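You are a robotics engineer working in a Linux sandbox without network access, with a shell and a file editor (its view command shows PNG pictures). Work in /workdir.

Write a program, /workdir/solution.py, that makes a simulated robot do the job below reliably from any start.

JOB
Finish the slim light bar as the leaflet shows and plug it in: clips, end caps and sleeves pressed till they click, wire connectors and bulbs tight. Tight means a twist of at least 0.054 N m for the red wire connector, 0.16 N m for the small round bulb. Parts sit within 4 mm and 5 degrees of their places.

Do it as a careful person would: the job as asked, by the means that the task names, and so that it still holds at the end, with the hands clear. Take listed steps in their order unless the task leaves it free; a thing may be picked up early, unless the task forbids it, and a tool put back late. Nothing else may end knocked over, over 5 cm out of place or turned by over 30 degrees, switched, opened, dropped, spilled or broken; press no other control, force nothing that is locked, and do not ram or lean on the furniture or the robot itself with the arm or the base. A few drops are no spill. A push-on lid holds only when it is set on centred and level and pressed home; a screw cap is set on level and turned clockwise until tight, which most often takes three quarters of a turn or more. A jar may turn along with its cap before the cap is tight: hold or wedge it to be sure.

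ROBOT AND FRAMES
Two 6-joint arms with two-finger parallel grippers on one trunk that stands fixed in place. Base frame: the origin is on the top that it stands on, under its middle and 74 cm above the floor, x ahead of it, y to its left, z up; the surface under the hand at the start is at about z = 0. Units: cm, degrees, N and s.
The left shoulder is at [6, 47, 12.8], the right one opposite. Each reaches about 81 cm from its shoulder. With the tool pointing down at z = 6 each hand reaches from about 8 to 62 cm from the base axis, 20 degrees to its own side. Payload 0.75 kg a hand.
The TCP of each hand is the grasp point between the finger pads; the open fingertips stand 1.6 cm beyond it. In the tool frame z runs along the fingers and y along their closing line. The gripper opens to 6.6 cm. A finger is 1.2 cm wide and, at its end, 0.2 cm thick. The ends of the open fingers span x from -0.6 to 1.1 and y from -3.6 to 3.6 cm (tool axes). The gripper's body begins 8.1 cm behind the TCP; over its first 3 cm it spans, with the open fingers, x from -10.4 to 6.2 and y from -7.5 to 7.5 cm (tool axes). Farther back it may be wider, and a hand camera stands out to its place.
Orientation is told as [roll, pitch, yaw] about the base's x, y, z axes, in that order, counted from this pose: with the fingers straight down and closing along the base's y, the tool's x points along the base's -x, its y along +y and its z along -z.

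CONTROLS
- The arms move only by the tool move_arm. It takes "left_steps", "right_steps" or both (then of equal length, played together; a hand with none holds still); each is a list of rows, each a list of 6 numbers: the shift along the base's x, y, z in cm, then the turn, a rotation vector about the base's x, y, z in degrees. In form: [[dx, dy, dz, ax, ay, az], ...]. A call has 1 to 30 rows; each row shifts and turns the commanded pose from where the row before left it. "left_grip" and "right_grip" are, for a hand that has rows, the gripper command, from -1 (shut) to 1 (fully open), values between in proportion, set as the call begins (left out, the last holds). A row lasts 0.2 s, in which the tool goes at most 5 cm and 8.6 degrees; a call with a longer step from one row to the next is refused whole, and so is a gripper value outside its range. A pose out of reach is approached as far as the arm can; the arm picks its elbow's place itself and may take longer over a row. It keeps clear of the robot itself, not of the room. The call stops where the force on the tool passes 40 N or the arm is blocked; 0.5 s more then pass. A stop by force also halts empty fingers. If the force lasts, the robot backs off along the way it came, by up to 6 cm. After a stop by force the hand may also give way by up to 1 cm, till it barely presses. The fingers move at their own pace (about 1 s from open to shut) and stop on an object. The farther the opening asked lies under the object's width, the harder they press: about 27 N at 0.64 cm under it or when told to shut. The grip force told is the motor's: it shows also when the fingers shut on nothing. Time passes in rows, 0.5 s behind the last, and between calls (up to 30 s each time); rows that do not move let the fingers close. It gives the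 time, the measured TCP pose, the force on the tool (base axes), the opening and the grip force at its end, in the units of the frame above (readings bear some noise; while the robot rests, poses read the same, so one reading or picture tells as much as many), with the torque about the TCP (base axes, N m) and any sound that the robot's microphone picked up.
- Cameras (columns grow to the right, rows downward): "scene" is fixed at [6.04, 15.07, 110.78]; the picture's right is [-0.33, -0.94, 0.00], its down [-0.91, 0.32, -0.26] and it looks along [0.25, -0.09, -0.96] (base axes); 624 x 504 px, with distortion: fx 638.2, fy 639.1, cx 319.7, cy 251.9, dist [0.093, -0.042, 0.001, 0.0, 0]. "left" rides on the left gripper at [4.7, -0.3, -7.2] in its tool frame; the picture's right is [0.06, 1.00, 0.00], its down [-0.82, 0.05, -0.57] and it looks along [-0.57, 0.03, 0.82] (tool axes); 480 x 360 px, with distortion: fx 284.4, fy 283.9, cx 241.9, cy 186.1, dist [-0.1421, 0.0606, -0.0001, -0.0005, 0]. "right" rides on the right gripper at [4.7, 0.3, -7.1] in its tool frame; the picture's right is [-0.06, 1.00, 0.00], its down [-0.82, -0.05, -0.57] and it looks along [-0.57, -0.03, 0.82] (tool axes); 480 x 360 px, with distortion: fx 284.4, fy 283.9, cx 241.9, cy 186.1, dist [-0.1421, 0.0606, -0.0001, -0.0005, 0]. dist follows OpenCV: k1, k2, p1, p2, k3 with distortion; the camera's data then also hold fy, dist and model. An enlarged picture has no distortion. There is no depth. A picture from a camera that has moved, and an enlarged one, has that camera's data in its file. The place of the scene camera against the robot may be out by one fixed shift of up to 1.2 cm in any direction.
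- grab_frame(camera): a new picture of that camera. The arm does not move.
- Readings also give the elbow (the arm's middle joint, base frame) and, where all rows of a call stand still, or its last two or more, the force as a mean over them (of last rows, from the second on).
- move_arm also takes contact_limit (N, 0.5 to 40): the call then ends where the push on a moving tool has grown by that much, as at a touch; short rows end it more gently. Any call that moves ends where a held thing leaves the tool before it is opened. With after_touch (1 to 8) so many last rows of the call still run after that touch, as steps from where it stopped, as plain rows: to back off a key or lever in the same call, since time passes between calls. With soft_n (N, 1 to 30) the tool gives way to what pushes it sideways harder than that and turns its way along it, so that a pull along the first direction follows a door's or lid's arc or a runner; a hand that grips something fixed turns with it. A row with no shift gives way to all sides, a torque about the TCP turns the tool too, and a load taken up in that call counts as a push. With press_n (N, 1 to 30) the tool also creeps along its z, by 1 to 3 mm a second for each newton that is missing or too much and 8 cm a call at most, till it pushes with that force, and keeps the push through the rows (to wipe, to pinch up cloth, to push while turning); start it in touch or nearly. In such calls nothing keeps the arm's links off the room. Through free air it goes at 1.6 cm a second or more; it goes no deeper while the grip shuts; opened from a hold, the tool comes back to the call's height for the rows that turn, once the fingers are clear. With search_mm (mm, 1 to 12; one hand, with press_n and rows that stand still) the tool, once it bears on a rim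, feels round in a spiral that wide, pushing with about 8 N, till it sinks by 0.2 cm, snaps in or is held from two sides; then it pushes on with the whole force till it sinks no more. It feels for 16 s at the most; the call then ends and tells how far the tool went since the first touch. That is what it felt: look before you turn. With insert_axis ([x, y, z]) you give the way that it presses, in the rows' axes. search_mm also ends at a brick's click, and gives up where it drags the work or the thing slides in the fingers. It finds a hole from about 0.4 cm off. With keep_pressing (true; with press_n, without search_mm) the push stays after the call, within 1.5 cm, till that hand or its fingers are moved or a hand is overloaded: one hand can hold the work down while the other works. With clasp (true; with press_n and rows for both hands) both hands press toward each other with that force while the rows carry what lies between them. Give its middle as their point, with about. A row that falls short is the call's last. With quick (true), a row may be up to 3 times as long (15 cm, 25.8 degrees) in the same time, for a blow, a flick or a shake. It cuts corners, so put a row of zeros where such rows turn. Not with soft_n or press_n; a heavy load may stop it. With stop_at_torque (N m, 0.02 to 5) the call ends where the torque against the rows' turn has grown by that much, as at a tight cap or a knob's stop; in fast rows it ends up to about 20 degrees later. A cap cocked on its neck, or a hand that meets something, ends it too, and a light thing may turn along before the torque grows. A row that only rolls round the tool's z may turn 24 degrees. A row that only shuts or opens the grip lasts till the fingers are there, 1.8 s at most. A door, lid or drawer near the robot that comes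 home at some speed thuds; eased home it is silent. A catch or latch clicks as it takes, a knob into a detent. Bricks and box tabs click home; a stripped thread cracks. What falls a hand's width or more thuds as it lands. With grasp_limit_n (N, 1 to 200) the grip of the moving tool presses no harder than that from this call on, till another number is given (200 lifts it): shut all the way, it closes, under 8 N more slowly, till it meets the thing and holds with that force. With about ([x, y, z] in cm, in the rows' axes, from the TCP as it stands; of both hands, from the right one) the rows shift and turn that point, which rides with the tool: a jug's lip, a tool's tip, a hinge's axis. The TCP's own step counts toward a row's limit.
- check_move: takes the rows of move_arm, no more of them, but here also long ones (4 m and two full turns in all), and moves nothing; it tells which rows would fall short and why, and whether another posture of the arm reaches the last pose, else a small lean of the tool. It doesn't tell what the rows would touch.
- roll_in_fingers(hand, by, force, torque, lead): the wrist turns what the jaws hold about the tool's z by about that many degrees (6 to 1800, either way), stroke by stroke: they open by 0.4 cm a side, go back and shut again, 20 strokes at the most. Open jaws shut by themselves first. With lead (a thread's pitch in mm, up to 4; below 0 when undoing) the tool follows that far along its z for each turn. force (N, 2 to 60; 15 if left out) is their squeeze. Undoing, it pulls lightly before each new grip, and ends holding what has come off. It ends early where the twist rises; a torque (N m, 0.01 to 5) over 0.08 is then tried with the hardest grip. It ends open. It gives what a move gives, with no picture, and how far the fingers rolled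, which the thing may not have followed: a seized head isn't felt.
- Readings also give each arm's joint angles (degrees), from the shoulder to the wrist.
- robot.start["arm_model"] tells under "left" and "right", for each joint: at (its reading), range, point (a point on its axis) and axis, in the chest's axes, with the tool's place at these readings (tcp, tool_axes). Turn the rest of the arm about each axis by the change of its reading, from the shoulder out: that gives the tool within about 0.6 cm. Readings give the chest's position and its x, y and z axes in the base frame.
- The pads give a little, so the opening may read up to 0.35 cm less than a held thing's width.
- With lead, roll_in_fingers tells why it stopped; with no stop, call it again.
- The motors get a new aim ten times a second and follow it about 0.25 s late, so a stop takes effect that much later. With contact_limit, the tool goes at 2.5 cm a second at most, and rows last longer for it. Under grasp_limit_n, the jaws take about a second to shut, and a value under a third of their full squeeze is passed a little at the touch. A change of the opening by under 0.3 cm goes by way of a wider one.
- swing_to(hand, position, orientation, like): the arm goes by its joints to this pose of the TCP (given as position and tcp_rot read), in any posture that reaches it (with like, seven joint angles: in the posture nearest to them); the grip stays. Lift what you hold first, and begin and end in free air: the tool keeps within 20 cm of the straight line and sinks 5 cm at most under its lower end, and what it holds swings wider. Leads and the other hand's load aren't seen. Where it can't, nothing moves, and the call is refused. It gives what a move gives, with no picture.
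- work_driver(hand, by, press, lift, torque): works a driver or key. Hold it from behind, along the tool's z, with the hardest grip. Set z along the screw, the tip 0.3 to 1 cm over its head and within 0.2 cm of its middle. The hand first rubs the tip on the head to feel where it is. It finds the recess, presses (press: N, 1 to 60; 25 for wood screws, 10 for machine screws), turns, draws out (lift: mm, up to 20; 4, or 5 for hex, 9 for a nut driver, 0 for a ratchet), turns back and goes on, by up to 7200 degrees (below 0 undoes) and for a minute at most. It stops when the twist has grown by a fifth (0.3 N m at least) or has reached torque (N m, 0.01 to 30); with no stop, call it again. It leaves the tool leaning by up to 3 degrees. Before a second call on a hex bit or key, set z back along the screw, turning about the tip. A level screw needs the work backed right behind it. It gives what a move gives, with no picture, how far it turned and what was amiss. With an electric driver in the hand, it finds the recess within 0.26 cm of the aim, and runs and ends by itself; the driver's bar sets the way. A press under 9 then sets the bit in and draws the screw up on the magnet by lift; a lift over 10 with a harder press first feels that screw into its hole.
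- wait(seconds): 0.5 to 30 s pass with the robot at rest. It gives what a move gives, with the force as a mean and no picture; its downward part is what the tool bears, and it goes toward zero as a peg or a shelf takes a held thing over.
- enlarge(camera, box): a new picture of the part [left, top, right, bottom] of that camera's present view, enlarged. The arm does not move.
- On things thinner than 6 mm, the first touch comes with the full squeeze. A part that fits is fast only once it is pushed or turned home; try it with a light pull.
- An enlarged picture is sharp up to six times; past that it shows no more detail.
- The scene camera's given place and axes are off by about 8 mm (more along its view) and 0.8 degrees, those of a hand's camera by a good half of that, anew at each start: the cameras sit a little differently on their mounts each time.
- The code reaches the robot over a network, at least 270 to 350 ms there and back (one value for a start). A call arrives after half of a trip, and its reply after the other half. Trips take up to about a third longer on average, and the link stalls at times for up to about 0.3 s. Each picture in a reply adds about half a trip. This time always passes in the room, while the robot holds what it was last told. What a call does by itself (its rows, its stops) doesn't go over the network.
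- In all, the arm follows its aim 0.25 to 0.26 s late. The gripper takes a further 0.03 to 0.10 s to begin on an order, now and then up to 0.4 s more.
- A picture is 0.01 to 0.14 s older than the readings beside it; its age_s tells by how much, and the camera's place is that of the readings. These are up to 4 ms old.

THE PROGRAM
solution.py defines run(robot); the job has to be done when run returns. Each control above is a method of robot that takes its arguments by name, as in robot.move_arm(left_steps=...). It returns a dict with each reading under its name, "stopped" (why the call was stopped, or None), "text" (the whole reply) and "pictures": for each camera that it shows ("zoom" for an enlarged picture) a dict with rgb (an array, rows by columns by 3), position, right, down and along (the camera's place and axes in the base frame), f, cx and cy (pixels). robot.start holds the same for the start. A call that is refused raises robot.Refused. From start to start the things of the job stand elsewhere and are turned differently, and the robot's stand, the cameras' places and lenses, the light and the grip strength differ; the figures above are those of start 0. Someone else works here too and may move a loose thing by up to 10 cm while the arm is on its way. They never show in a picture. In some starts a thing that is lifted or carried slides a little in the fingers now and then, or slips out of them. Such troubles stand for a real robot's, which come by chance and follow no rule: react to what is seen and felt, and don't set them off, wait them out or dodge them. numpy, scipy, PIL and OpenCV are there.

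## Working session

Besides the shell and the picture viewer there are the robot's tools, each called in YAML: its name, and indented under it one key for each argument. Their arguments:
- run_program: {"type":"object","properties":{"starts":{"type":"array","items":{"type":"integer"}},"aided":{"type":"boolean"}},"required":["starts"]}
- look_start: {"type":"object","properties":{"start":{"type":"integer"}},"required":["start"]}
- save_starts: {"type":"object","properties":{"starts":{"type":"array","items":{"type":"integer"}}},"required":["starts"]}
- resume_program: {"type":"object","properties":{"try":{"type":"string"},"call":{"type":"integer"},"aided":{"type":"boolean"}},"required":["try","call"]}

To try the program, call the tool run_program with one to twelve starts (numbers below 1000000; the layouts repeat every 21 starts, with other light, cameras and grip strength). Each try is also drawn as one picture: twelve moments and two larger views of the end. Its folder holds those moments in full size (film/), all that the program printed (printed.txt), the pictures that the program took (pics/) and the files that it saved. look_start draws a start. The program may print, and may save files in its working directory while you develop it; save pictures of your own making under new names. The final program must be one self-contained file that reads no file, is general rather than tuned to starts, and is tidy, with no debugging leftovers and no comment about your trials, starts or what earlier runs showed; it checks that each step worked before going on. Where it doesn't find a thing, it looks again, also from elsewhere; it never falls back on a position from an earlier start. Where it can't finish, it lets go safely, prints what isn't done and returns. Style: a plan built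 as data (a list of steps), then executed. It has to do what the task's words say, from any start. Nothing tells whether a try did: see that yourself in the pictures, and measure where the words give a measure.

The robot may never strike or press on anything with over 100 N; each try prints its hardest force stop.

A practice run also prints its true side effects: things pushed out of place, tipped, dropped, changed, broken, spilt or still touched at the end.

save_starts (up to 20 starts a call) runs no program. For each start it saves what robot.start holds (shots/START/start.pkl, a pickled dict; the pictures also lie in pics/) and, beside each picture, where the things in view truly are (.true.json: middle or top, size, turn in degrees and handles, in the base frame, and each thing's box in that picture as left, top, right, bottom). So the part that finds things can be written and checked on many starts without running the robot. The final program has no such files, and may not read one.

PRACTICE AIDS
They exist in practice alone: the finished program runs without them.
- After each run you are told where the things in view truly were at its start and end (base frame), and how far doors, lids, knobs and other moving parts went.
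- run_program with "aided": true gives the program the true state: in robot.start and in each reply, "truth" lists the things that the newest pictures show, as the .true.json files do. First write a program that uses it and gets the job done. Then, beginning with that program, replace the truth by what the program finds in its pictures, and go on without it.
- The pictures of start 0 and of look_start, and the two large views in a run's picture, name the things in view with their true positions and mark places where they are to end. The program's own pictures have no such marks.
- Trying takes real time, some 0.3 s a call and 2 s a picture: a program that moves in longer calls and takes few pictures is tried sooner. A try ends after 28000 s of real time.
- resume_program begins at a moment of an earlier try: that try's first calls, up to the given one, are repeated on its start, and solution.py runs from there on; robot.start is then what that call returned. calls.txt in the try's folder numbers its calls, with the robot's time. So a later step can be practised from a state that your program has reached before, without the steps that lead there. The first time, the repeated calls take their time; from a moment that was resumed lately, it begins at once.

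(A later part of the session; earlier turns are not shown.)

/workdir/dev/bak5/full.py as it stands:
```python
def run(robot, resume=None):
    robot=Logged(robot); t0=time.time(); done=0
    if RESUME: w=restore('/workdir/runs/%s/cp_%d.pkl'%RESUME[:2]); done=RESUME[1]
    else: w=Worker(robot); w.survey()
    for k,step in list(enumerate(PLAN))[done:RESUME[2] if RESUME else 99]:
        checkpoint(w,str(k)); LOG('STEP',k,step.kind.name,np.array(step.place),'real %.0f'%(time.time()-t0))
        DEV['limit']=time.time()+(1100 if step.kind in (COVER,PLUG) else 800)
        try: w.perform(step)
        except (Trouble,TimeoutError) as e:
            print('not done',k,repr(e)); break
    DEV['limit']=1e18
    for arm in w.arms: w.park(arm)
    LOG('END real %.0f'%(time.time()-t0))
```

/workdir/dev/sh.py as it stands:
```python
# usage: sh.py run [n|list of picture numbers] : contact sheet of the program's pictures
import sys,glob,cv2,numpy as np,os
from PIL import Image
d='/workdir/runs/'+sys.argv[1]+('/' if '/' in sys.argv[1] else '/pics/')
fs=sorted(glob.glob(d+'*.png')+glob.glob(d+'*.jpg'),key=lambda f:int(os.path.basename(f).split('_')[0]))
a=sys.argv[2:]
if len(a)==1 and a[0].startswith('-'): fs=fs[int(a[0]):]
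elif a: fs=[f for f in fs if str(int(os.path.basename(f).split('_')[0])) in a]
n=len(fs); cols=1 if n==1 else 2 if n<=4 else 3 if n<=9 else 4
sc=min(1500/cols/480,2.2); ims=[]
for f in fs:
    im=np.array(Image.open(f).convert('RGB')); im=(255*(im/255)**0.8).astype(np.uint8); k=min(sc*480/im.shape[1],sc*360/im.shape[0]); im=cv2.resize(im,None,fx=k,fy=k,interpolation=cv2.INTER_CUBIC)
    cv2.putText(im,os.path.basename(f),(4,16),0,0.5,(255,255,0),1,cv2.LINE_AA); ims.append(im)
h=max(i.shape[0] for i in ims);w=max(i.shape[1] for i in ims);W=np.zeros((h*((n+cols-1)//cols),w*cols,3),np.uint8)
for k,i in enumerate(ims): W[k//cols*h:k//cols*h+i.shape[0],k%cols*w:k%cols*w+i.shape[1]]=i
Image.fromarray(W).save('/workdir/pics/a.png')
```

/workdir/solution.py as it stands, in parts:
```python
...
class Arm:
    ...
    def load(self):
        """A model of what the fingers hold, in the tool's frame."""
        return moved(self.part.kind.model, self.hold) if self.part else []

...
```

View /workdir/pics/b.png

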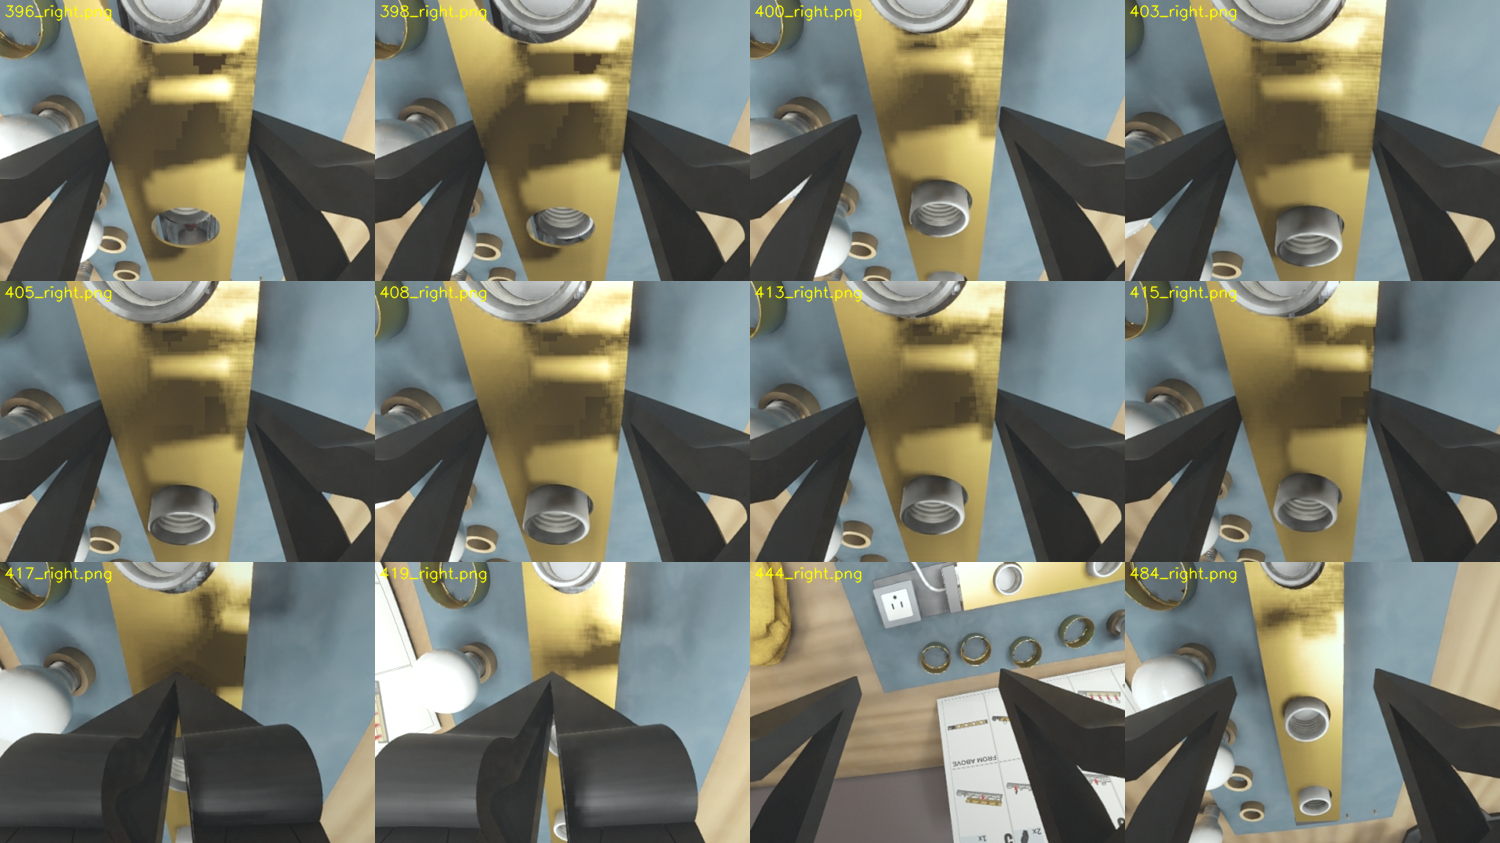

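```bash
cd /workdir; python3 - <<'E'
import json,glob,os
import numpy as np
run='069_start257'
fs=sorted(glob.glob(f'runs/{run}/pics/*.json'),key=lambda f:int(os.path.basename(f).split('_')[0]))
print([os.path.basename(f) for f in fs[:6]],len(fs))
fs=[f for f in fs if int(os.path.basename(f).split('_')[0])>0]
calls=[l.split() for l in open(f'runs/{run}/calls.txt')]
k=0;prev=0
for c in calls:
    s=''
    if c[3]=='grab_frame':
        j=json.load(open(fs[k])); s=os.path.basename(fs[k])+' '+str(np.round(j['position'],2))+str(np.round(j['along'],3)); k+=1
    if 270<=int(c[0])<=315 or 336<=int(c[0])<=385: print(c[0],c[1],'%.1f'%(float(c[1])-prev),c[3],s)
    prev=float(c[1])
E
sed -n 1045,1049p solution.py; sed -n 830,960p solution.py; grep -n "def travel" -A25 solution.py; grep -n "def sight" -A25 solution.py; grep -n "^def effort" -A28 solution.py
```

```text
['000_left.json', '000_scene.json', '000_right.json', '004_right.json', '006_right.json', '009_right.json'] 269
270 640.1 0.3 grab_frame 310_right.json [ 30.84 -25.14  13.37][ 0.62  -0.081 -0.781]
271 643.0 2.9 move_arm 
272 643.4 0.4 grab_frame 312_right.json [ 30.88 -25.28  12.85][ 0.623 -0.081 -0.778]
273 646.3 2.9 move_arm 
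274 646.5 0.2 grab_frame 315_right.json [ 30.89 -25.24  12.25][ 0.622 -0.084 -0.779]
275 649.0 2.5 move_arm 
276 649.3 0.3 grab_frame 317_right.json [ 30.85 -25.23  12.04][ 0.624 -0.084 -0.777]
277 652.0 2.7 move_arm 
278 652.4 0.4 grab_frame 319_right.json [ 30.89 -25.22  12.03][ 0.622 -0.08  -0.778]
279 655.2 2.8 move_arm 
280 656.2 1.0 move_arm 
281 658.5 2.3 move_arm 
282 659.7 1.2 move_arm 
283 661.0 1.3 move_arm 
284 663.2 2.2 move_arm 
285 666.5 3.3 move_arm 
286 666.8 0.3 grab_frame 327_right.json [ 31.77 -27.44  18.93][ 0.538  0.199 -0.819]
287 670.5 3.7 move_arm 
288 670.8 0.3 grab_frame 329_right.json [ 31.76 -27.39  16.12][ 0.536  0.202 -0.82 ]
289 673.4 2.6 move_arm 
290 676.0 2.6 move_arm 
291 678.6 2.6 move_arm 
292 682.5 3.9 move_arm 
293 686.5 4.0 move_arm 
294 686.8 0.3 grab_frame 336_left.json [32.08 25.05 19.24][ 0.504 -0.233 -0.832]
295 690.2 3.4 move_arm 
296 690.5 0.3 grab_frame 338_left.json [32.08 24.79 16.11][ 0.498 -0.236 -0.835]
297 692.9 2.4 move_arm 
298 695.3 2.4 move_arm 
299 698.0 2.7 move_arm 
300 702.1 4.1 move_arm 
301 707.6 5.5 move_arm 
302 708.0 0.4 grab_frame 344_right.json [ 35.24 -27.33  17.41][ 0.08   0.545 -0.834]
303 711.7 3.7 move_arm 
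304 712.0 0.3 grab_frame 346_right.json [ 35.29 -27.04  14.26][ 0.079  0.547 -0.834]
305 714.3 2.3 move_arm 
306 717.0 2.7 move_arm 
307 719.6 2.6 move_arm 
308 725.3 5.7 move_arm 
309 729.7 4.4 move_arm 
310 730.1 0.4 grab_frame 353_left.json [32.35 37.59 37.91][ 0.231  0.546 -0.806]
311 733.3 3.2 move_arm 
312 733.6 0.3 grab_frame 355_left.json [34.55 27.04 32.36][ 0.474  0.337 -0.813]
313 737.2 3.6 move_arm 
314 737.6 0.4 grab_frame 357_left.json [29.68 33.39 35.85][ 0.556  0.037 -0.83 ]
315 744.8 7.2 move_arm 
336 791.3 0.3 grab_frame 380_right.json [ 30.12 -23.09  37.34][-0.539  0.159 -0.828]
337 801.6 10.3 move_arm 
338 802.0 0.4 grab_frame 383_right.json [16.24 -5.29 18.15][ 0.289  0.532 -0.796]
339 805.0 3.0 move_arm 
340 805.4 0.4 grab_frame 385_right.json [15.71 -4.82 13.37][ 0.34   0.501 -0.796]
341 808.0 2.6 move_arm 
342 811.0 3.0 move_arm 
343 812.8 1.8 move_arm 
344 814.8 2.0 move_arm 
345 815.2 0.4 grab_frame 390_right.json [16.27 -5.02 12.51][ 0.345  0.488 -0.802]
346 820.5 5.3 move_arm 
347 820.9 0.4 grab_frame 392_right.json [35.25 -5.9  18.57][ 0.093  0.547 -0.832]
348 824.1 3.2 move_arm 
349 824.4 0.3 grab_frame 394_right.json [35.27 -6.01 17.09][ 0.079  0.539 -0.839]
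350 826.8 2.4 move_arm 
351 827.2 0.4 grab_frame 396_right.json [35.42 -5.99 16.37][ 0.079  0.537 -0.84 ]
352 830.4 3.2 move_arm 
353 830.8 0.4 grab_frame 398_right.json [35.58 -5.85 15.16][ 0.084  0.541 -0.837]
354 832.4 1.6 move_arm 
355 832.7 0.3 grab_frame 400_right.json [35.6  -5.84 15.21][ 0.084  0.543 -0.836]
356 836.4 3.7 move_arm 
357 838.1 1.7 move_arm 
358 838.5 0.4 grab_frame 403_right.json [35.63 -5.89 13.35][ 0.037  0.543 -0.839]
359 841.5 3.0 move_arm 
360 841.9 0.4 grab_frame 405_right.json [35.2  -5.93 13.39][ 0.08   0.548 -0.833]
361 845.5 3.6 move_arm 
362 845.8 0.3 grab_frame 408_right.json [35.   -5.87 13.47][ 0.101  0.542 -0.835]
363 847.5 1.7 move_arm 
364 847.9 0.4 grab_frame 410_right.json [35.08 -5.91 13.65][ 0.107  0.539 -0.836]
365 850.7 2.8 move_arm 
366 852.4 1.7 move_arm 
367 852.7 0.3 grab_frame 413_right.json [35.19 -5.85 14.03][ 0.087  0.545 -0.834]
368 855.7 3.0 move_arm 
369 856.0 0.3 grab_frame 415_right.json [34.63 -5.83 14.14][ 0.138  0.546 -0.826]
370 859.5 3.5 move_arm 
371 859.9 0.4 grab_frame 417_right.json [34.13 -5.94 15.19][ 0.201  0.564 -0.801]
372 864.2 4.3 move_arm 
373 864.6 0.4 grab_frame 419_right.json [33.87 -4.89 19.57][ 0.235  0.466 -0.853]
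374 866.3 1.7 move_arm 
375 867.6 1.3 move_arm 
376 869.8 2.2 move_arm 
377 875.3 5.5 move_arm 
378 879.6 4.3 move_arm 
379 879.9 0.3 grab_frame 425_left.json [35.98 39.4  36.83][ 0.202  0.555 -0.807]
380 883.2 3.3 move_arm 
381 883.5 0.3 grab_frame 427_left.json [32.02 41.8  34.8 ][ 0.432  0.373 -0.821]
382 886.9 3.4 move_arm 
383 887.2 0.3 grab_frame 429_left.json [33.02 27.58 36.84][ 0.546  0.159 -0.823]
384 894.4 7.2 move_arm 
385 894.8 0.4 grab_frame 432_left.json [32.41 32.48 38.01][-0.304 -0.462 -0.833]
    def things(self, without=()):
        """A model of everything but the bar and its board."""
        parts = [part for part in self.parts if part.state != "held" and part not in without]
        return self.robot + self.fixtures + [item for part in parts for item in part.model]

        """How far friction keeps each joint behind its command."""
        return np.array([0.13, 0.76 + 0.63 * math.sin(math.radians(q[1] + Linkage.CRANK)), 0.39, 0.1, 0.17, 0.22])

    def strain(self, q, force, at=0):
        """How far the joints yield when the hand pushes with this force, so far back from the TCP."""
        slopes = self.linkage.slopes(q)
        lever = slopes[:3] + np.cross(np.radians(slopes[3:].T), -at * self.linkage.tool(q)[:3, 2]).T
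        return self.GIVE * np.degrees(force @ lever) / 100

    def find_aim(self):
        """Reckons the commanded pose from the motors' load."""
        self.aim = self.linkage.tool(self.q + self.sag(self.q) + self.strain(self.q, -self.force, self.linkage.hand))

    def send(self, rows, gap=None, **options):
        if gap is not None:
            options[self.side + "_grip"] = float(np.clip(2 * gap / self.OPEN - 1, -1, 1))
        try:
            self.take(self.robot.move_arm(**{self.side + "_steps": np.array(rows, float).tolist()}, **options))
            reason = self.reply["stopped"] or next((key for key in self.reply if "out of reach" in key), None)
        except self.robot.Refused as refusal:
            reason = f"refused: {refusal}"
        if reason:
            self.find_aim()
            raise Trouble(f"the {self.side} arm did not finish a move: {reason}")

    def command(self, aims, **options):
        """Sends these joint commands, one to a row where they lie near enough."""
        rows, pace = [], 3 if options.get("quick") else 1
        for q in aims:
            aim = self.linkage.tool(q)
            row = step_to(aim, self.aim)
            count = math.ceil(max(length(row[:3]) / 4.9, length(row[3:]) / 8.5 / pace, 1))
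            rows += [row / count] * count
            self.aim = aim
        for first in range(0, len(rows), 30):
            self.send(rows[first:first + 30], **options)

    def leading(self, path, strain=0):
        """The joint commands for a path of joint readings, after one that takes up the play."""
        aims, run = [], np.zeros(6)
        for before, q in zip([self.q, *path], path):
            run = np.where((q - before) * run >= 0, run + q - before, q - before)
            lead = self.sag(q) + np.clip((run + strain) / 0.03, -1, 1) * self.play(q)
            aims += [q + lead] if aims else [before + lead, q + lead]
        return aims

    def follow(self, path, **options):
        """Goes through these joint readings. At the end the joints are unloaded, so that they do not creep on."""
        aims, end = self.leading(path), path[-1]
        self.command(aims + aims[-1:] * 2 + [end + self.sag(end)], **options)
        short = step_to(self.linkage.tool(self.q), self.linkage.tool(end))
        if length(short[:3]) > 2.5 or length(short[3:]) > 6:
            self.find_aim()
            raise Trouble("the arm did not get where it was sent")
        miss = step_to(self.linkage.tool(end + self.LEARNING * np.clip(self.q - end, -1, 1)), self.linkage.tool(end))
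        self.aim = turned(shifted(self.aim, miss[:3]), miss[3:])

    def push(self, tool, force):
        """Sinks toward a pose, pushes down there with a force, and lets up."""
        end = self.joints(tool)
        strain = self.strain(end, -force * Z)
        aims = self.leading(self.line(tool, 0.25), strain)
        pushing = aims[-1] + strain
        aims += list(np.linspace(aims[-1], pushing, 2 + int(force / 4))[1:]) + [pushing] * 2
        with suppress(Trouble):  # friction counts toward the force limit, so a firm push may end in a stop
            self.command(aims + [end + self.sag(end)])

    def roll(self, tool, end, force=0, quick=False):
        """Turns the wrist to this reading with the hand at this pose, pushing down with a force."""
        q = self.joints(tool)
        q = q + self.sag(q) + self.strain(q, -force * Z)
        angles = np.linspace(self.q[5], end, math.ceil(abs(end - self.q[5]) / (24 if quick else 8.4)) + 1)
        self.command([np.r_[q[:5], angle] for angle in angles], quick=quick)

    def twist(self):
        """The torque against a clockwise turn, with the wrist's own friction in it."""
        return -np.array(self.reply[self.side + "_ft_torque"]) @ self.linkage.tool(self.q)[:3, 2]

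    def line(self, tool, step=1.5, start=None):
        """Joint readings along a straight line, from the present pose unless another is given."""
        start = self.tool if start is None else start
        way = step_to(tool, start)
        count = math.ceil(max(length(way[:3]) / step, length(way[3:]) / 8, 1))
        return [self.joints(turned(shifted(start, way[:3] * k / count), way[3:] * k / count))
                for k in range(1, count + 1)]

    def grip(self, gap, squeeze=200):
        self.send([np.zeros(6)], gap, grasp_limit_n=squeeze)

    def look(self):
        """A picture from the hand's camera."""
        picture = Picture(self.listen(self.robot.grab_frame(camera=self.side))["pictures"][self.side])
        picture.q, picture.tints = self.q, self.tints
        if self.calibration:
            picture.camera = self.calibration.camera(self.q)
            picture.screens = moved(fingers(self.gap) + self.load(), inverse(self.calibration.mount()))
        return picture

    def load(self):
        """A model of what the fingers hold, in the tool's frame."""
        return moved(self.part.kind.model, self.hold) if self.part else []

    def points(self):
        points = hand_points(round(self.gap, 1))
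        return np.vstack([points, carry(self.hold, self.part.kind.points)]) if self.part else points


# ---------------------------------------------------------------- finding the bar

def from_above(picture, image, grid, height):
    """The image as it lies on a surface over this grid of (x, y), and where the picture shows that surface."""
    points = carry(inverse(picture.camera), np.dstack([grid, np.broadcast_to(height, grid.shape[:2])]))
    pixels = picture.project(points)
    return sampled(image, pixels), picture.shows(points) & (sampled(picture.clear(), pixels) > 0.5)


def surface_tints(pictures):
    """The chroma of the wood and of the board in the pictures of one camera."""
    grid = np.dstack(np.meshgrid(np.arange(-28.0, 17), np.arange(-44.0, 45), indexing="ij"))
    on_board = np.all((grid > BOARD[0].corners.min(0)[:2]) & (grid < BOARD[0].corners.max(0)[:2]), -1)
    views = [from_above(picture, picture.chroma(), grid, BOARD_TOP * on_board) for picture in pictures]
    return [np.median(np.vstack([chroma[seen & where] for chroma, seen in views]), 0)
            for where in (~on_board, on_board & (grid[..., 0] > 4))]


def rough_bar(pictures):
    """The bar's frame in the robot's base: where its board covers the most blue."""
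    xs, ys = np.arange(0.0, 75), np.arange(-65.0, 65)
    total, count = 0, 0
    for picture in pictures:
        blue = (picture.smooth[..., 2] - picture.smooth[..., 0]) / (picture.smooth.sum(2) + 30)
1458:    def travel(self, arm, goal, gap=None):
1459-        for other in self.arms:
1460-            other.calibration.local = np.eye(4)
1461-            if other is not arm:
1462-                self.park(other)
1463-        arm.follow(way_to(arm, Relief(self.table.model()), goal), gap=gap)
1464-
1465-    def sight(self, arm, part):
1466-        """Finds a loose part anew in a close picture."""
1467-        picture = self.observe(arm)
1468-        seen = self.table.judge(part.kind, [picture], self.table.model([part])[1:], part.frame)
1469-        if seen.trust < 0.3:
1470-            part.state = "lost"
1471-            raise Trouble(f"the {part.kind.name} is not where it was")
1472-        part.frame, part.trust = seen.frame, seen.trust
1473-
1474-    def feel(self, arm):
1475-        """Measures how the held part lies in the fingers, where it may have slid or turned."""
1476-        picture, kind, mount = self.observe(arm), arm.part.kind, arm.calibration.mount()
1477-        picture.screens = moved(fingers(arm.gap), inverse(mount))
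1478-        around = moved(self.table.model(), inverse(arm.tool))
1479-
1480-        def fitted(guess, spread, count):
1481-            return fit_model([(picture, mount)], kind.model, guess, adjoint(inverse(guess)) @ np.diag(spread),
1482-                             around, count=count)
1483-        slight = (0.12, 0.04, 0.12, 1, 2, 1)
1465:    def sight(self, arm, part):
1466-        """Finds a loose part anew in a close picture."""
1467-        picture = self.observe(arm)
1468-        seen = self.table.judge(part.kind, [picture], self.table.model([part])[1:], part.frame)
1469-        if seen.trust < 0.3:
1470-            part.state = "lost"
1471-            raise Trouble(f"the {part.kind.name} is not where it was")
1472-        part.frame, part.trust = seen.frame, seen.trust
1473-
1474-    def feel(self, arm):
1475-        """Measures how the held part lies in the fingers, where it may have slid or turned."""
1476-        picture, kind, mount = self.observe(arm), arm.part.kind, arm.calibration.mount()
1477-        picture.screens = moved(fingers(arm.gap), inverse(mount))
1478-        around = moved(self.table.model(), inverse(arm.tool))
1479-
1480-        def fitted(guess, spread, count):
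1481-            return fit_model([(picture, mount)], kind.model, guess, adjoint(inverse(guess)) @ np.diag(spread),
1482-                             around, count=count)
1483-        slight = (0.12, 0.04, 0.12, 1, 2, 1)
1484-        fit = fitted(arm.hold, slight, 2 if arm.clearness == 1 else 0)
1485-        if fit.quality < arm.clearness - 0.07:
1486-            wide = fitted(arm.hold, (0.5, 0.05, 0.5, 2, 10, 2), 3)
1487-            if wide.quality > fit.quality + 0.1 and wide.support > 0.9 * fit.support:
1488-                fit = fitted(wide.frame, slight, 0)
1489-        if fit.extent > 12:  # else it is hidden, and taken to lie as before
1490-            if fit.quality < 0.3:
1246:def effort(arm, relief, tool, gap, rise, spare=1.0):
1247-    """How awkward a pose is for the hand, which must also be able to rise from it; inf if it won't do.
1248-
1249-    A plan keeps more to spare than a move, since a part never lies in the fingers quite as planned.
1250-    """
1251-    tilt, roll = angle_between(tool[:3, 2], -Z), abs(math.degrees(math.asin(tool[2, 1])))
1252-    if tilt > 70 - 5 * spare or roll > 30:
1253-        return math.inf
1254-    cost = (tilt / 40) ** 2 + (roll / 10) ** 2
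1255-    for weight, height in ((0.3, rise), (1, 0)):
1256-        q = arm.joints(shifted(tool, height * Z))
1257-        if not arm.linkage.allows(q, 1.5 + 1.5 * spare):
1258-            return math.inf
1259-        cost += weight * ((max(55 - q[2], 0) / 12) ** 2 + abs(q[5]) / 300 + max(q[2] - 150, 0) / 10)
1260-    room = arm.linkage.clearance(q)
1261-    if room < 0.1 + 0.2 * spare:
1262-        return math.inf
1263-    cost += 4 * max(2 - room, 0)
1264-    cost += 8 * sum(length(step_to(tool, bad) / (3, 3, 3, 25, 25, 25)) < 1 for bad in arm.shunned)
1265-    points = carry(tool, hand_points(gap))
1266-    cost += 6 * (relief.headroom(carry(tool, SIGHT), 0.3) < 0)
1267-    for margin, penalty in ((1.2, 0), (0.6, 0.5), (0.3, 2), (0, 8)):
1268-        if relief.headroom(points, margin) > 0.15 * spare - 0.05:
1269-            return cost + penalty
1270-    return math.inf
1271-
1272-
1273-class Stop:
1274-    """Poses that will all do for a part, with room for the hand to rise from them."""
```

```bash
cd /workdir; ls dev; cat dev/full.py; cat dev/res.py | head -40; ls runs | tail -45 | tr '\n' ' '; grep -n "mend\|press_on\|unheard" dev/[0-9]*.py; grep -l -i "press on\|press_on\|mend" runs/*/log.txt; ls runs/06[0-7]*/cp_6.pkl runs/05*/cp_6.pkl 2>/dev/null
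```

```text
00_head.py
10_geom.py
20_solids.py
30_fit.py
40_models.py
45_kinds.py
50_arm.py
55_bar.py
60_table.py
65_grasp.py
68_plan.py
70_job.py
80_run.py
a.log
b.log
ba.py
bak5
bak6
bak7
bak8
bak9
base0.py
chk_all.pkl
devrun.py
ds.py
ds0.pkl
ds1.pkl
ds11.pkl
ds15.pkl
ds16.pkl
ds19.pkl
ds5.pkl
ds6.pkl
ds9.pkl
dv.py
e1.py
e10.py
e11.py
e12.py
e13.py
e14.py
e15.py
e16.py
e17.py
e18.py
e19.py
e2.py
e20.py
e21.py
e22.py
e23.py
e24.py
e25.py
e26.py
e3.py
e4.py
e5.py
e6.py
e7.py
e8.py
e9.py
ed.py
fe_base.pkl
fe_c1.pkl
fe_crowd.pkl
fit_bulb.pkl
fit_cap.pkl
fit_clip.pkl
fit_connector.pkl
fit_cover.pkl
fit_plug.pkl
fit_sleeve.pkl
full.py
hd.py
hd_conn.pkl
hits.pkl
kin0.py
lag.pkl
lib.py
mk.sh
o1.txt
o2.txt
o_041_start1.txt
o_041_start16.txt
o_041_start7.txt
old_70_job.txt
p1.py
p10.py
p2.py
p3.py
p4.py
p5.py
p6.py
p7.py
p8.py
p9.py
plot.py
r_041_start16_left.pkl
r_041_start16_right.pkl
r_041_start1_left.pkl
r_041_start1_right.pkl
r_041_start7_left.pkl
r_041_start7_right.pkl
res.py
sh.py
strip.py
t.py
t1.py
t10.py
t11.py
t12.py
t13.py
t14.py
t15.py
t16.py
t17.py
t18.py
t19.py
t2.py
t20.py
t21.py
t22.py
t23.py
t24.py
t25.py
t26.py
t27.py
t28.py
t29.py
t3.py
t30.py
t31.py
t32.py
t33.py
t34.py
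t35.py
t36.py
t37.py
t38.py
t39.py
t4.py
t40.py
t41.py
t42.py
t43.py
t44.py
t45.py
t46.py
t47.py
t48.py
t49.py
t5.py
t50.py
t51.py
t52.py
t53.py
t54.py
t55.py
t56.py
t57.py
t58.py
t59.py
t6.py
t60.py
t61.py
t62.py
t63.py
t64.py
t7.py
t8.py
t9.py
tri.py
real_run=run
def run(robot):
    robot=Logged(robot); DEV['t0']=time.time()
    try:
        if RESUME:
            w=restore('/workdir/runs/%s/cp_%d.pkl'%RESUME[:2]); w.execute(PLAN[:RESUME[2]]); w.withdraw()
        else: real_run(robot)
    except (Trouble,TimeoutError) as e: print('not done',repr(e))
    LOG('END real %.0f'%(time.time()-DEV['t0']))
RESUME=None
054_start43 054_start53 054_start55 054_start56 055_start44 055_start45 055_start53 055_start55 055_start57 055_start59 055_start60 055_start61 056_start78 056_start80 056_start81 056_start82 057_start106 057_start112 057_start121 057_start20 058_start20 059_start20 059_start41 060_start20 061_start20 062_start20 063_start20 064_start20 065_start20 066_start20 067_start78 067_start80 067_start81 067_start82 068_start203 068_start209 068_start220 068_start233 069_start243 069_start257 069_start265 069_start284 069_start300 069_start302 tmp dev/70_job.py:203:        self.unheard = 0  # latches that were pressed again without a click
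dev/70_job.py:465:        return len(self.latching()) - self.unheard - sum(arm.latches for arm in self.arms)
dev/70_job.py:467:    def press_on(self, part, force):
dev/70_job.py:490:    def mend_latches(self, place):
dev/70_job.py:495:                self.press_on(part, force)
dev/70_job.py:496:        LOG("latches", self.open_latches(), self.unheard)
dev/70_job.py:497:        self.unheard += self.open_latches()
dev/70_job.py:629:                    self.attempt(self.mend_latches, step.place)
dev/80_run.py:13:    if worker.unheard > 0:
runs/041_start4/log.txt
runs/046_start4/log.txt
runs/048_start32/log.txt
runs/048_start34/log.txt
runs/048_start35/log.txt
runs/053_start34/log.txt
runs/054_start36/log.txt
runs/054_start38/log.txt
runs/054_start53/log.txt
runs/054_start55/log.txt
runs/054_start56/log.txt
runs/052_start34/cp_6.pkl
runs/054_start36/cp_6.pkl
runs/054_start38/cp_6.pkl
runs/054_start39/cp_6.pkl
runs/054_start40/cp_6.pkl
runs/054_start43/cp_6.pkl
runs/054_start53/cp_6.pkl
runs/054_start55/cp_6.pkl
runs/054_start56/cp_6.pkl
runs/055_start44/cp_6.pkl
runs/055_start45/cp_6.pkl
runs/055_start53/cp_6.pkl
runs/055_start55/cp_6.pkl
runs/055_start57/cp_6.pkl
runs/055_start59/cp_6.pkl
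runs/055_start60/cp_6.pkl
runs/055_start61/cp_6.pkl
runs/056_start78/cp_6.pkl
runs/056_start80/cp_6.pkl
runs/056_start81/cp_6.pkl
runs/056_start82/cp_6.pkl
runs/064_start20/cp_6.pkl
```

```bash
cd /workdir; for r in 048_start32 048_start34 053_start34 054_start36 054_start38 054_start53 054_start55 054_start56; do echo == $r; grep -n -i -E "STEP|press_on|press on|mend|latches|pop" runs/$r/log.txt | grep -v "^.*STEP [0-3] " | cut -c1-150 | head -14; done; sed -n 467,498p dev/70_job.py; sed -n 615,640p dev/70_job.py; grep checkpoint runs/056_start8[012]/log.txt runs/056_start78/log.txt | grep -E "checkpoint (6|7) "; ls dev/e2[3-6].py; cat dev/e26.py; cat dev/mk.sh
```

```text
== 048_start32
278:206 518s STEP 4 end cap [ 0.   24.15  2.33] try 0 real 497
318:232 577s STEP 5 end cap [  0.   -24.15   2.33] try 0 real 549
358:258 631s STEP 6 cover [0.   0.   2.09] try 0 real 603
392:279 681s       >> move_arm {'heard': 'pop'}
420:300 723s press on end cap 6 [-0.1   0.05 -0.44  0.02  0.16 -0.05] 1
430:308 743s press on end cap 6 [-0.02  0.01 -0.49  0.3   0.14 -0.02] 0
432:309 746s latches 0 0
433:309 746s STEP 6 cover [0.   0.   2.09] try 1 real 714
467:330 794s       >> move_arm {'heard': 'pop'}
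478:339 812s press on end cap 6 [-0.08  0.05 -0.45  0.12  0.09 -0.05] 1
488:347 833s press on end cap 6 [ 0.05  0.04 -0.5   0.23  0.13 -0.24] 0
490:348 836s latches 0 0
492:348 836s STEP 7 sleeve [ 0.   17.25  5.7 ] try 0 real 789
548:383 913s STEP 8 sleeve [0.   5.75 5.7 ] try 0 real 865
== 048_start34
315:223 552s STEP 4 end cap [ 0.   24.15  2.33] try 0 real 549
355:249 605s STEP 5 end cap [  0.   -24.15   2.33] try 0 real 604
400:278 667s STEP 6 cover [0.   0.   2.09] try 0 real 670
452:311 736s       >> move_arm {'heard': 'pop'}
480:334 789s press on end cap 6 [-0.02  0.09 -0.52  0.24  0.01 -0.26] 1
490:342 809s press on end cap 6 [-0.11 -0.03 -0.49 -0.09  0.03  0.32] 0
492:343 812s latches 0 0
493:343 812s STEP 6 cover [0.   0.   2.09] try 1 real 799
522:362 856s       >> move_arm {'heard': 'pop'}
550:385 909s press on end cap 6 [-0.07  0.06 -0.53 -0.05  0.   -0.31] 1
560:393 930s press on end cap 6 [-0.14 -0.03 -0.47 -0.14  0.19  0.2 ] 0
562:394 932s latches 0 0
563:394 932s STEP 6 cover [0.   0.   2.09] try 2 real 897
589:410 965s       >> move_arm {'heard': 'pop'}
== 053_start34
138:398 963s       >> move_arm {'heard': 'pop'}
157:407 977s TROUBLE pop
168:413 990s       >> move_arm {'heard': 'pop'}
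182:426 1018s press on end cap 6 [-0.01  0.02 -0.47 -0.01  0.08 -0.02] 1
192:434 1039s press on end cap 6 [-0.02 -0.   -0.46 -0.13  0.11 -0.39] 0
194:435 1042s latches 0 0
205:443 1060s       >> move_arm {'heard': 'pop'}
227:454 1078s TROUBLE pop
== 054_start36
45:27 64s STEP 4 end cap [ 0.   24.15  2.33] try 0 real 229
84:53 144s STEP 5 end cap [  0.   -24.15   2.33] try 0 real 285
124:79 193s STEP 6 cover [0.   0.   2.09] try 0 real 331
251:165 356s STEP 6 cover [0.   0.   2.09] try 1 real 478
280:183 389s       >> move_arm {'heard': 'pop'}
308:204 427s press on end cap 6 [-0.04  0.04 -0.55 -0.12  0.08 -0.17] 0
310:205 430s latches 0 0
311:205 430s STEP 6 cover [0.   0.   2.09] try 2 real 523
347:229 478s       >> move_arm {'heard': 'pop'}
373:248 512s press on end cap 6 [-0.04  0.05 -0.54 -0.05  0.05  0.  ] 0
375:249 515s latches 0 0
376:249 515s STEP 6 cover [0.   0.   2.09] try 3 real 602
402:265 546s       >> move_arm {'heard': 'pop'}
429:286 584s press on end cap 6 [-0.06  0.09 -0.56  0.08  0.15 -0.02] 1
== 054_start38
52:34 118s STEP 4 end cap [ 0.   24.15  2.33] try 0 real 217
92:57 164s       >> move_arm {'heard': 'pop'}
97:61 170s STEP 5 end cap [  0.   -24.15   2.33] try 0 real 268
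138:87 226s STEP 6 cover [0.   0.   2.09] try 0 real 318
167:105 264s       >> move_arm {'heard': 'pop'}
195:127 310s press on end cap 6 [ 0.   -0.07 -0.53 -0.04 -0.    0.12] 1
205:135 330s press on end cap 6 [ 0.01  0.04 -0.44  0.22 -0.17  0.06] 0
207:136 333s latches 0 0
208:136 333s STEP 6 cover [0.   0.   2.09] try 1 real 393
== 054_start53
52:34 114s STEP 4 end cap [ 0.   24.15  2.33] try 0 real 219
95:61 164s STEP 5 end cap [  0.   -24.15   2.33] try 0 real 263
141:89 222s STEP 6 cover [0.   0.   2.09] try 0 real 310
268:175 390s STEP 6 cover [0.   0.   2.09] try 1 real 459
297:193 424s       >> move_arm {'heard': 'pop'}
325:214 464s press on end cap 6 [-0.13 -0.05 -0.5  -0.02  0.18  0.1 ] 0
327:215 467s latches 0 0
328:215 467s STEP 6 cover [0.   0.   2.09] try 2 real 508
454:300 631s STEP 6 cover [0.   0.   2.09] try 3 real 658
507:334 696s       >> move_arm {'heard': 'pop'}
535:355 736s press on end cap 6 [-0.03 -0.02 -0.48 -0.1   0.04  0.16] 0
537:356 739s latches 0 0
538:356 739s STEP 6 cover [0.   0.   2.09] try 4 real 764
664:441 906s STEP 6 cover [0.   0.   2.09] try 5 real 950
== 054_start55
54:35 121s STEP 4 end cap [ 0.   24.15  2.33] try 0 real 283
91:58 190s       >> move_arm {'heard': 'pop'}
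98:65 202s STEP 5 end cap [  0.   -24.15   2.33] try 0 real 342
143:95 265s STEP 6 cover [0.   0.   2.09] try 0 real 399
172:114 309s       >> move_arm {'heard': 'pop'}
200:137 362s press on end cap 6 [-0.01  0.15 -0.46 -0.04 -0.03  0.29] 1
210:145 382s press on end cap 6 [-0.08 -0.01 -0.41 -0.12  0.14  0.05] 0
212:146 384s latches 0 0
213:146 384s STEP 6 cover [0.   0.   2.09] try 1 real 488
232:159 416s STEP 6 cover [0.   0.   2.09] try 2 real 505
265:186 488s STEP 6 cover [0.   0.   2.09] try 3 real 543
295:214 567s STEP 6 cover [0.   0.   2.09] try 4 real 609
329:244 650s STEP 6 cover [0.   0.   2.09] try 5 real 667
359:274 733s STEP 6 cover [0.   0.   2.09] try 6 real 726
== 054_start56
45:27 65s STEP 4 end cap [ 0.   24.15  2.33] try 0 real 189
81:50 144s       >> move_arm {'heard': 'pop'}
86:54 151s STEP 5 end cap [  0.   -24.15   2.33] try 0 real 245
132:82 205s       >> move_arm {'heard': 'pop'}
138:88 216s STEP 6 cover [0.   0.   2.09] try 0 real 310
216:139 318s       >> move_arm {'heard': 'pop'}
240:158 353s press on end cap 6 [-0.07  0.05 -0.49  0.44  0.1  -0.08] 1
250:166 373s press on end cap 6 [-0.06 -0.04 -0.45  0.02 -0.13 -0.1 ] 0
252:167 376s latches 0 0
253:167 376s STEP 6 cover [0.   0.   2.09] try 1 real 441
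372:247 529s STEP 6 cover [0.   0.   2.09] try 2 real 553
    def press_on(self, part, force):
        """Presses a fitted part with the shut fingertips, if they can get at it and it is still at its place."""
        seat, spot = part.frame, (2.45 * (part.kind is SLEEVE), 0, part.kind.points[:, 2].max())
        tips = Grasp(pose(spot, DOWN) @ pose((-PAD_X, 0, -FINGER[0, 2] - 0.4)), 0)
        stop = Stop(Relief(self.table.model([part])), [turned(seat, yaw * Z) for yaw in range(0, 360, 30)], 2)
        arm = min(self.arms, key=lambda arm: stop.easiest(arm, tips)[0])
        cost, frame = stop.easiest(arm, tips)
        if cost == math.inf:
            return
        tool = frame @ tips.frame
        self.travel(arm, within_reach(arm, backed(tool, 4)), Arm.OPEN)
        self.sight(arm, part)
        if length(part.middle - carry(seat, part.kind.middle)) > 0.6:
            part.state = "loose"
            return
        part.frame = seat
        arm.follow(arm.line(backed(tool, 1), 0.5), gap=0)
        self.observe(arm)
        arm.follow(arm.line(tool, 0.5))
        arm.push(backed(tool, -0.5), force)
        LOG("press on", part.kind.name, force, step_to(arm.tool, tool), self.open_latches())
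        arm.follow(arm.line(backed(tool, 2), 0.5))

    def mend_latches(self, place):
        """Presses on the parts around a place till each latch that was heard to let go has taken again."""
        parts = sorted(self.latching(), key=lambda part: (part.kind is CLIP, length(part.middle - place)))
        for force, part in product((6, 12, 18), parts):
            if self.open_latches() > 0 and part.state == "fitted":
                self.press_on(part, force)
        LOG("latches", self.open_latches(), self.unheard)
        self.unheard += self.open_latches()

            raise trouble
        for kind in KINDS:
            self.attempt(self.seek, kind)

    def execute(self, plan):
        """Always works on the first step that is not done, or has come undone."""
        tries = dict.fromkeys(plan, 0)
        while self.undone(plan):
            step = self.undone(plan)[0]
            BEGIN(self, step, tries[step])
            trouble = self.attempt(self.perform, step, tries[step])
            tries[step] += 1
            for _ in range(3):
                if self.open_latches():
                    self.attempt(self.mend_latches, step.place)
            if step in self.undone(plan) and tries[step] >= 8:
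                raise trouble or Trouble(f"the {step.kind.name} does not stay at its place")
            if not trouble:
                for arm in self.arms:
                    arm.shunned = []

    def withdraw(self):
        for arm in self.arms * 2 if self.table else []:
            self.attempt(self.park, arm, REST)
runs/056_start80/log.txt:287 671s checkpoint 6 call 287
runs/056_start80/log.txt:348 815s checkpoint 7 call 348
runs/056_start81/log.txt:266 621s checkpoint 6 call 266
runs/056_start81/log.txt:287 662s checkpoint 7 call 287
runs/056_start82/log.txt:347 897s checkpoint 6 call 347
runs/056_start82/log.txt:368 939s checkpoint 7 call 368
runs/056_start78/log.txt:253 603s checkpoint 6 call 253
runs/056_start78/log.txt:275 650s checkpoint 7 call 275
dev/e23.py
dev/e24.py
dev/e25.py
dev/e26.py
def run(robot):
    robot=Logged(robot); DEV['t0']=time.time()
    global BEGIN
    def BEGIN(w,step,n): LOG('STEP',step,n,'real %.0f'%(time.time()-DEV['t0']))
    DEV['limit']=time.time()+800
    off,yaw,h={'78':((0.5,0.1),0.5,3.2),'80':((-1.6,0),0,6.3),'81':((0,1.2),0,4.3),'82':((0.2,0),3,6.3)}[os.getcwd()[-2:]]
    w=Worker(robot)
    try:
        w.prepare()
        if off[1]>1: w.execute(PLAN[4:5])
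        step=PLAN[6]; arm=w.fetch(step)
        goal=w.poise(arm,spins(COVER,pose((*off,PLINTH_TOP),turn_z(yaw))),max(h,4.1)+0.3)
        arm.push(shifted(goal,h*Z)@inverse(arm.hold),0)
        part=arm.part; w.release(arm,'lost'); w.observe(arm); LOG('DROPPED',[t for t in robot.truth if 'cover' in t['name']])
        DEV['limit']=time.time()+420
        w.execute(PLAN[6:7])
    except (Trouble,TimeoutError) as e: print('not done',repr(e))
    LOG('END real %.0f'%(time.time()-DEV['t0']))
#!/bin/bash
cd /workdir/dev; cat "$@" > ../solution.py; python3 -m py_compile ../solution.py && date
```

```bash
cd /workdir; grep -c . runs/*/log.txt >/dev/null; for f in runs/05[4-9]*/log.txt runs/06*/log.txt; do n=$(grep -c "pop" $f); [ $n -gt 0 ] && { echo == $f; grep -E "pop|STEP" $f | grep -B1 pop | cut -c1-140 | grep -v '^--'; }; done; grep -n "^CAP\|^COVER" -A8 solution.py | head -60
```

```text
== runs/054_start36/log.txt
165 356s STEP 6 cover [0.   0.   2.09] try 1 real 478
183 389s       >> move_arm {'heard': 'pop'}
205 430s STEP 6 cover [0.   0.   2.09] try 2 real 523
229 478s       >> move_arm {'heard': 'pop'}
249 515s STEP 6 cover [0.   0.   2.09] try 3 real 602
265 546s       >> move_arm {'heard': 'pop'}
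295 606s STEP 6 cover [0.   0.   2.09] try 4 real 681
344 704s       >> move_arm {'heard': 'pop'}
374 763s STEP 6 cover [0.   0.   2.09] try 5 real 828
393 804s       >> move_arm {'heard': 'pop'}
415 845s STEP 6 cover [0.   0.   2.09] try 6 real 911
457 923s       >> move_arm {'heard': 'pop'}
487 983s STEP 6 cover [0.   0.   2.09] try 7 real 1045
506 1024s       >> move_arm {'heard': 'pop'}
== runs/054_start38/log.txt
34 118s STEP 4 end cap [ 0.   24.15  2.33] try 0 real 217
57 164s       >> move_arm {'heard': 'pop'}
87 226s STEP 6 cover [0.   0.   2.09] try 0 real 318
105 264s       >> move_arm {'heard': 'pop'}
== runs/054_start39/log.txt
27 68s STEP 4 end cap [ 0.   24.15  2.33] try 0 real 200
50 144s       >> move_arm {'heard': 'pop'}
== runs/054_start40/log.txt
27 66s STEP 4 end cap [ 0.   24.15  2.33] try 0 real 134
49 141s       >> move_arm {'heard': 'pop'}
53 148s STEP 5 end cap [  0.   -24.15   2.33] try 0 real 196
106 252s       >> move_arm {'heard': 'pop'}
== runs/054_start43/log.txt
34 116s STEP 4 end cap [ 0.   24.15  2.33] try 0 real 230
56 162s       >> move_arm {'heard': 'pop'}
58 166s       >> move_arm {'heard': 'pop'}
== runs/054_start53/log.txt
175 390s STEP 6 cover [0.   0.   2.09] try 1 real 459
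193 424s       >> move_arm {'heard': 'pop'}
300 631s STEP 6 cover [0.   0.   2.09] try 3 real 658
334 696s       >> move_arm {'heard': 'pop'}
== runs/054_start55/log.txt
35 121s STEP 4 end cap [ 0.   24.15  2.33] try 0 real 283
58 190s       >> move_arm {'heard': 'pop'}
95 265s STEP 6 cover [0.   0.   2.09] try 0 real 399
114 309s       >> move_arm {'heard': 'pop'}
== runs/054_start56/log.txt
27 65s STEP 4 end cap [ 0.   24.15  2.33] try 0 real 189
50 144s       >> move_arm {'heard': 'pop'}
54 151s STEP 5 end cap [  0.   -24.15   2.33] try 0 real 245
82 205s       >> move_arm {'heard': 'pop'}
88 216s STEP 6 cover [0.   0.   2.09] try 0 real 310
139 318s       >> move_arm {'heard': 'pop'}
== runs/055_start45/log.txt
27 68s STEP 4 end cap [ 0.   24.15  2.33] try 0 real 185
51 146s       >> move_arm {'heard': 'pop'}
== runs/055_start55/log.txt
35 121s STEP 4 end cap [ 0.   24.15  2.33] try 0 real 328
59 194s       >> move_arm {'heard': 'pop'}
== runs/055_start61/log.txt
53 153s STEP 5 end cap [  0.   -24.15   2.33] try 0 real 261
75 202s       >> move_arm {'heard': 'pop'}
== runs/056_start80/log.txt
254 603s STEP 5 end cap [  0.   -24.15   2.33] try 0 real 569
281 659s       >> move_arm {'heard': 'pop'}
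== runs/056_start82/log.txt
43 164s STEP 0 clip [0.   0.   2.33] try 1 real 226
73 251s       >> move_arm {'heard': 'pop'}
78 260s       >> move_arm {'heard': 'pop'}
320 840s STEP 5 end cap [  0.   -24.15   2.33] try 0 real 838
343 889s       >> move_arm {'heard': 'pop'}
368 939s STEP 7 sleeve [ 0.   17.25  5.7 ] try 0 real 911
412 1058s       >> move_arm {'heard': 'pop'}
610:CAP = Kind("end cap", 2, [box(span(0, 2.89), span(0, 0.79), (1.5, 3.6)), box(span(0, 0.5), span(0, 0.79), (0.73, 1.5)),
611-                          *(box((0.5 * side, 2.89 * side), span(0, 0.79), (0, 1.5)) for side in (-1, 1))],
612-           "grey", 2, [UPRIGHT, FLAT],
613-           [(UPRIGHT, 2.4 * Z, 1.6, 0.3), (ACROSS, 2.4 * Z, 5.8, 0.3), (FLAT, (1.1, 0, 1.8), 3.6, 0.9)])
614:COVER = Kind("cover", 1, [box(span(0, 2.9), span(0, 23.19), (0, 3.6)),
615-                          *(Mark([(0, y, 3.601)], 1.88, 2) for y in SOCKETS)],
616-             "brass", 2, [UPRIGHT], [(ACROSS, 2.3 * Z, 5.8, 0.3)])
617-SLEEVE = Kind("sleeve", 4, [Tube(0, 0, (0, 2.19), 2.475)], "yellow", 0, [UPRIGHT], [(UPRIGHT, 1.4 * Z, 4.95, 0.8)])
618-BULB = Kind("bulb", 4, [Ball((0, 0, 5.31), 2.58), Round(0, 0, (0.24, 2.14), 1.255, rims=(True, False)),
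619-                        Round(0, 0, (2.14, 3.4), 1.21, 1.74), Round(0, 0, (0, 0.24), 0.5, weight=0)],
620-            "grey", 0, [UPRIGHT, (78, 0, 0)], [(PEERING, 5.31 * Z, 5.16, 0.3)])
621-PLUG = Kind("plug", 1, [Pebble(span(0, 0.85), span(0, 1.235), (1.59, 1.88), 0.08),
622-                        Pebble(span(0, 0.75), span(0, 1.145), (1.6, 3.48), 0.28),
```

```bash
cd /workdir; for r in runs/055_start* runs/069_start*; do echo $r $(stat -c %y $r/pics/$(ls $r/pics | grep -v ^000 | head -1) | cut -c12-19) $(stat -c %y $r/film.png | cut -c12-19); done; cd dev; python3 sh.py 069_start257 400 410 502 429 434 444 459 473 480; cp ../pics/a.png ../pics/b.png
```

```text
runs/055_start44 00:00:00 00:00:00
runs/055_start45 00:00:00 00:00:00
runs/055_start53 00:00:00 00:00:00
runs/055_start55 00:00:00 00:00:00
runs/055_start57 00:00:00 00:00:00
runs/055_start59 00:00:00 00:00:00
runs/055_start60 00:00:00 00:00:00
runs/055_start61 00:00:00 00:00:00
runs/069_start243 00:00:00 00:00:00
runs/069_start257 00:00:00 00:00:00
runs/069_start265 00:00:00 00:00:00
runs/069_start284 00:00:00 00:00:00
runs/069_start300 00:00:00 00:00:00
runs/069_start302 00:00:00 00:00:00
```

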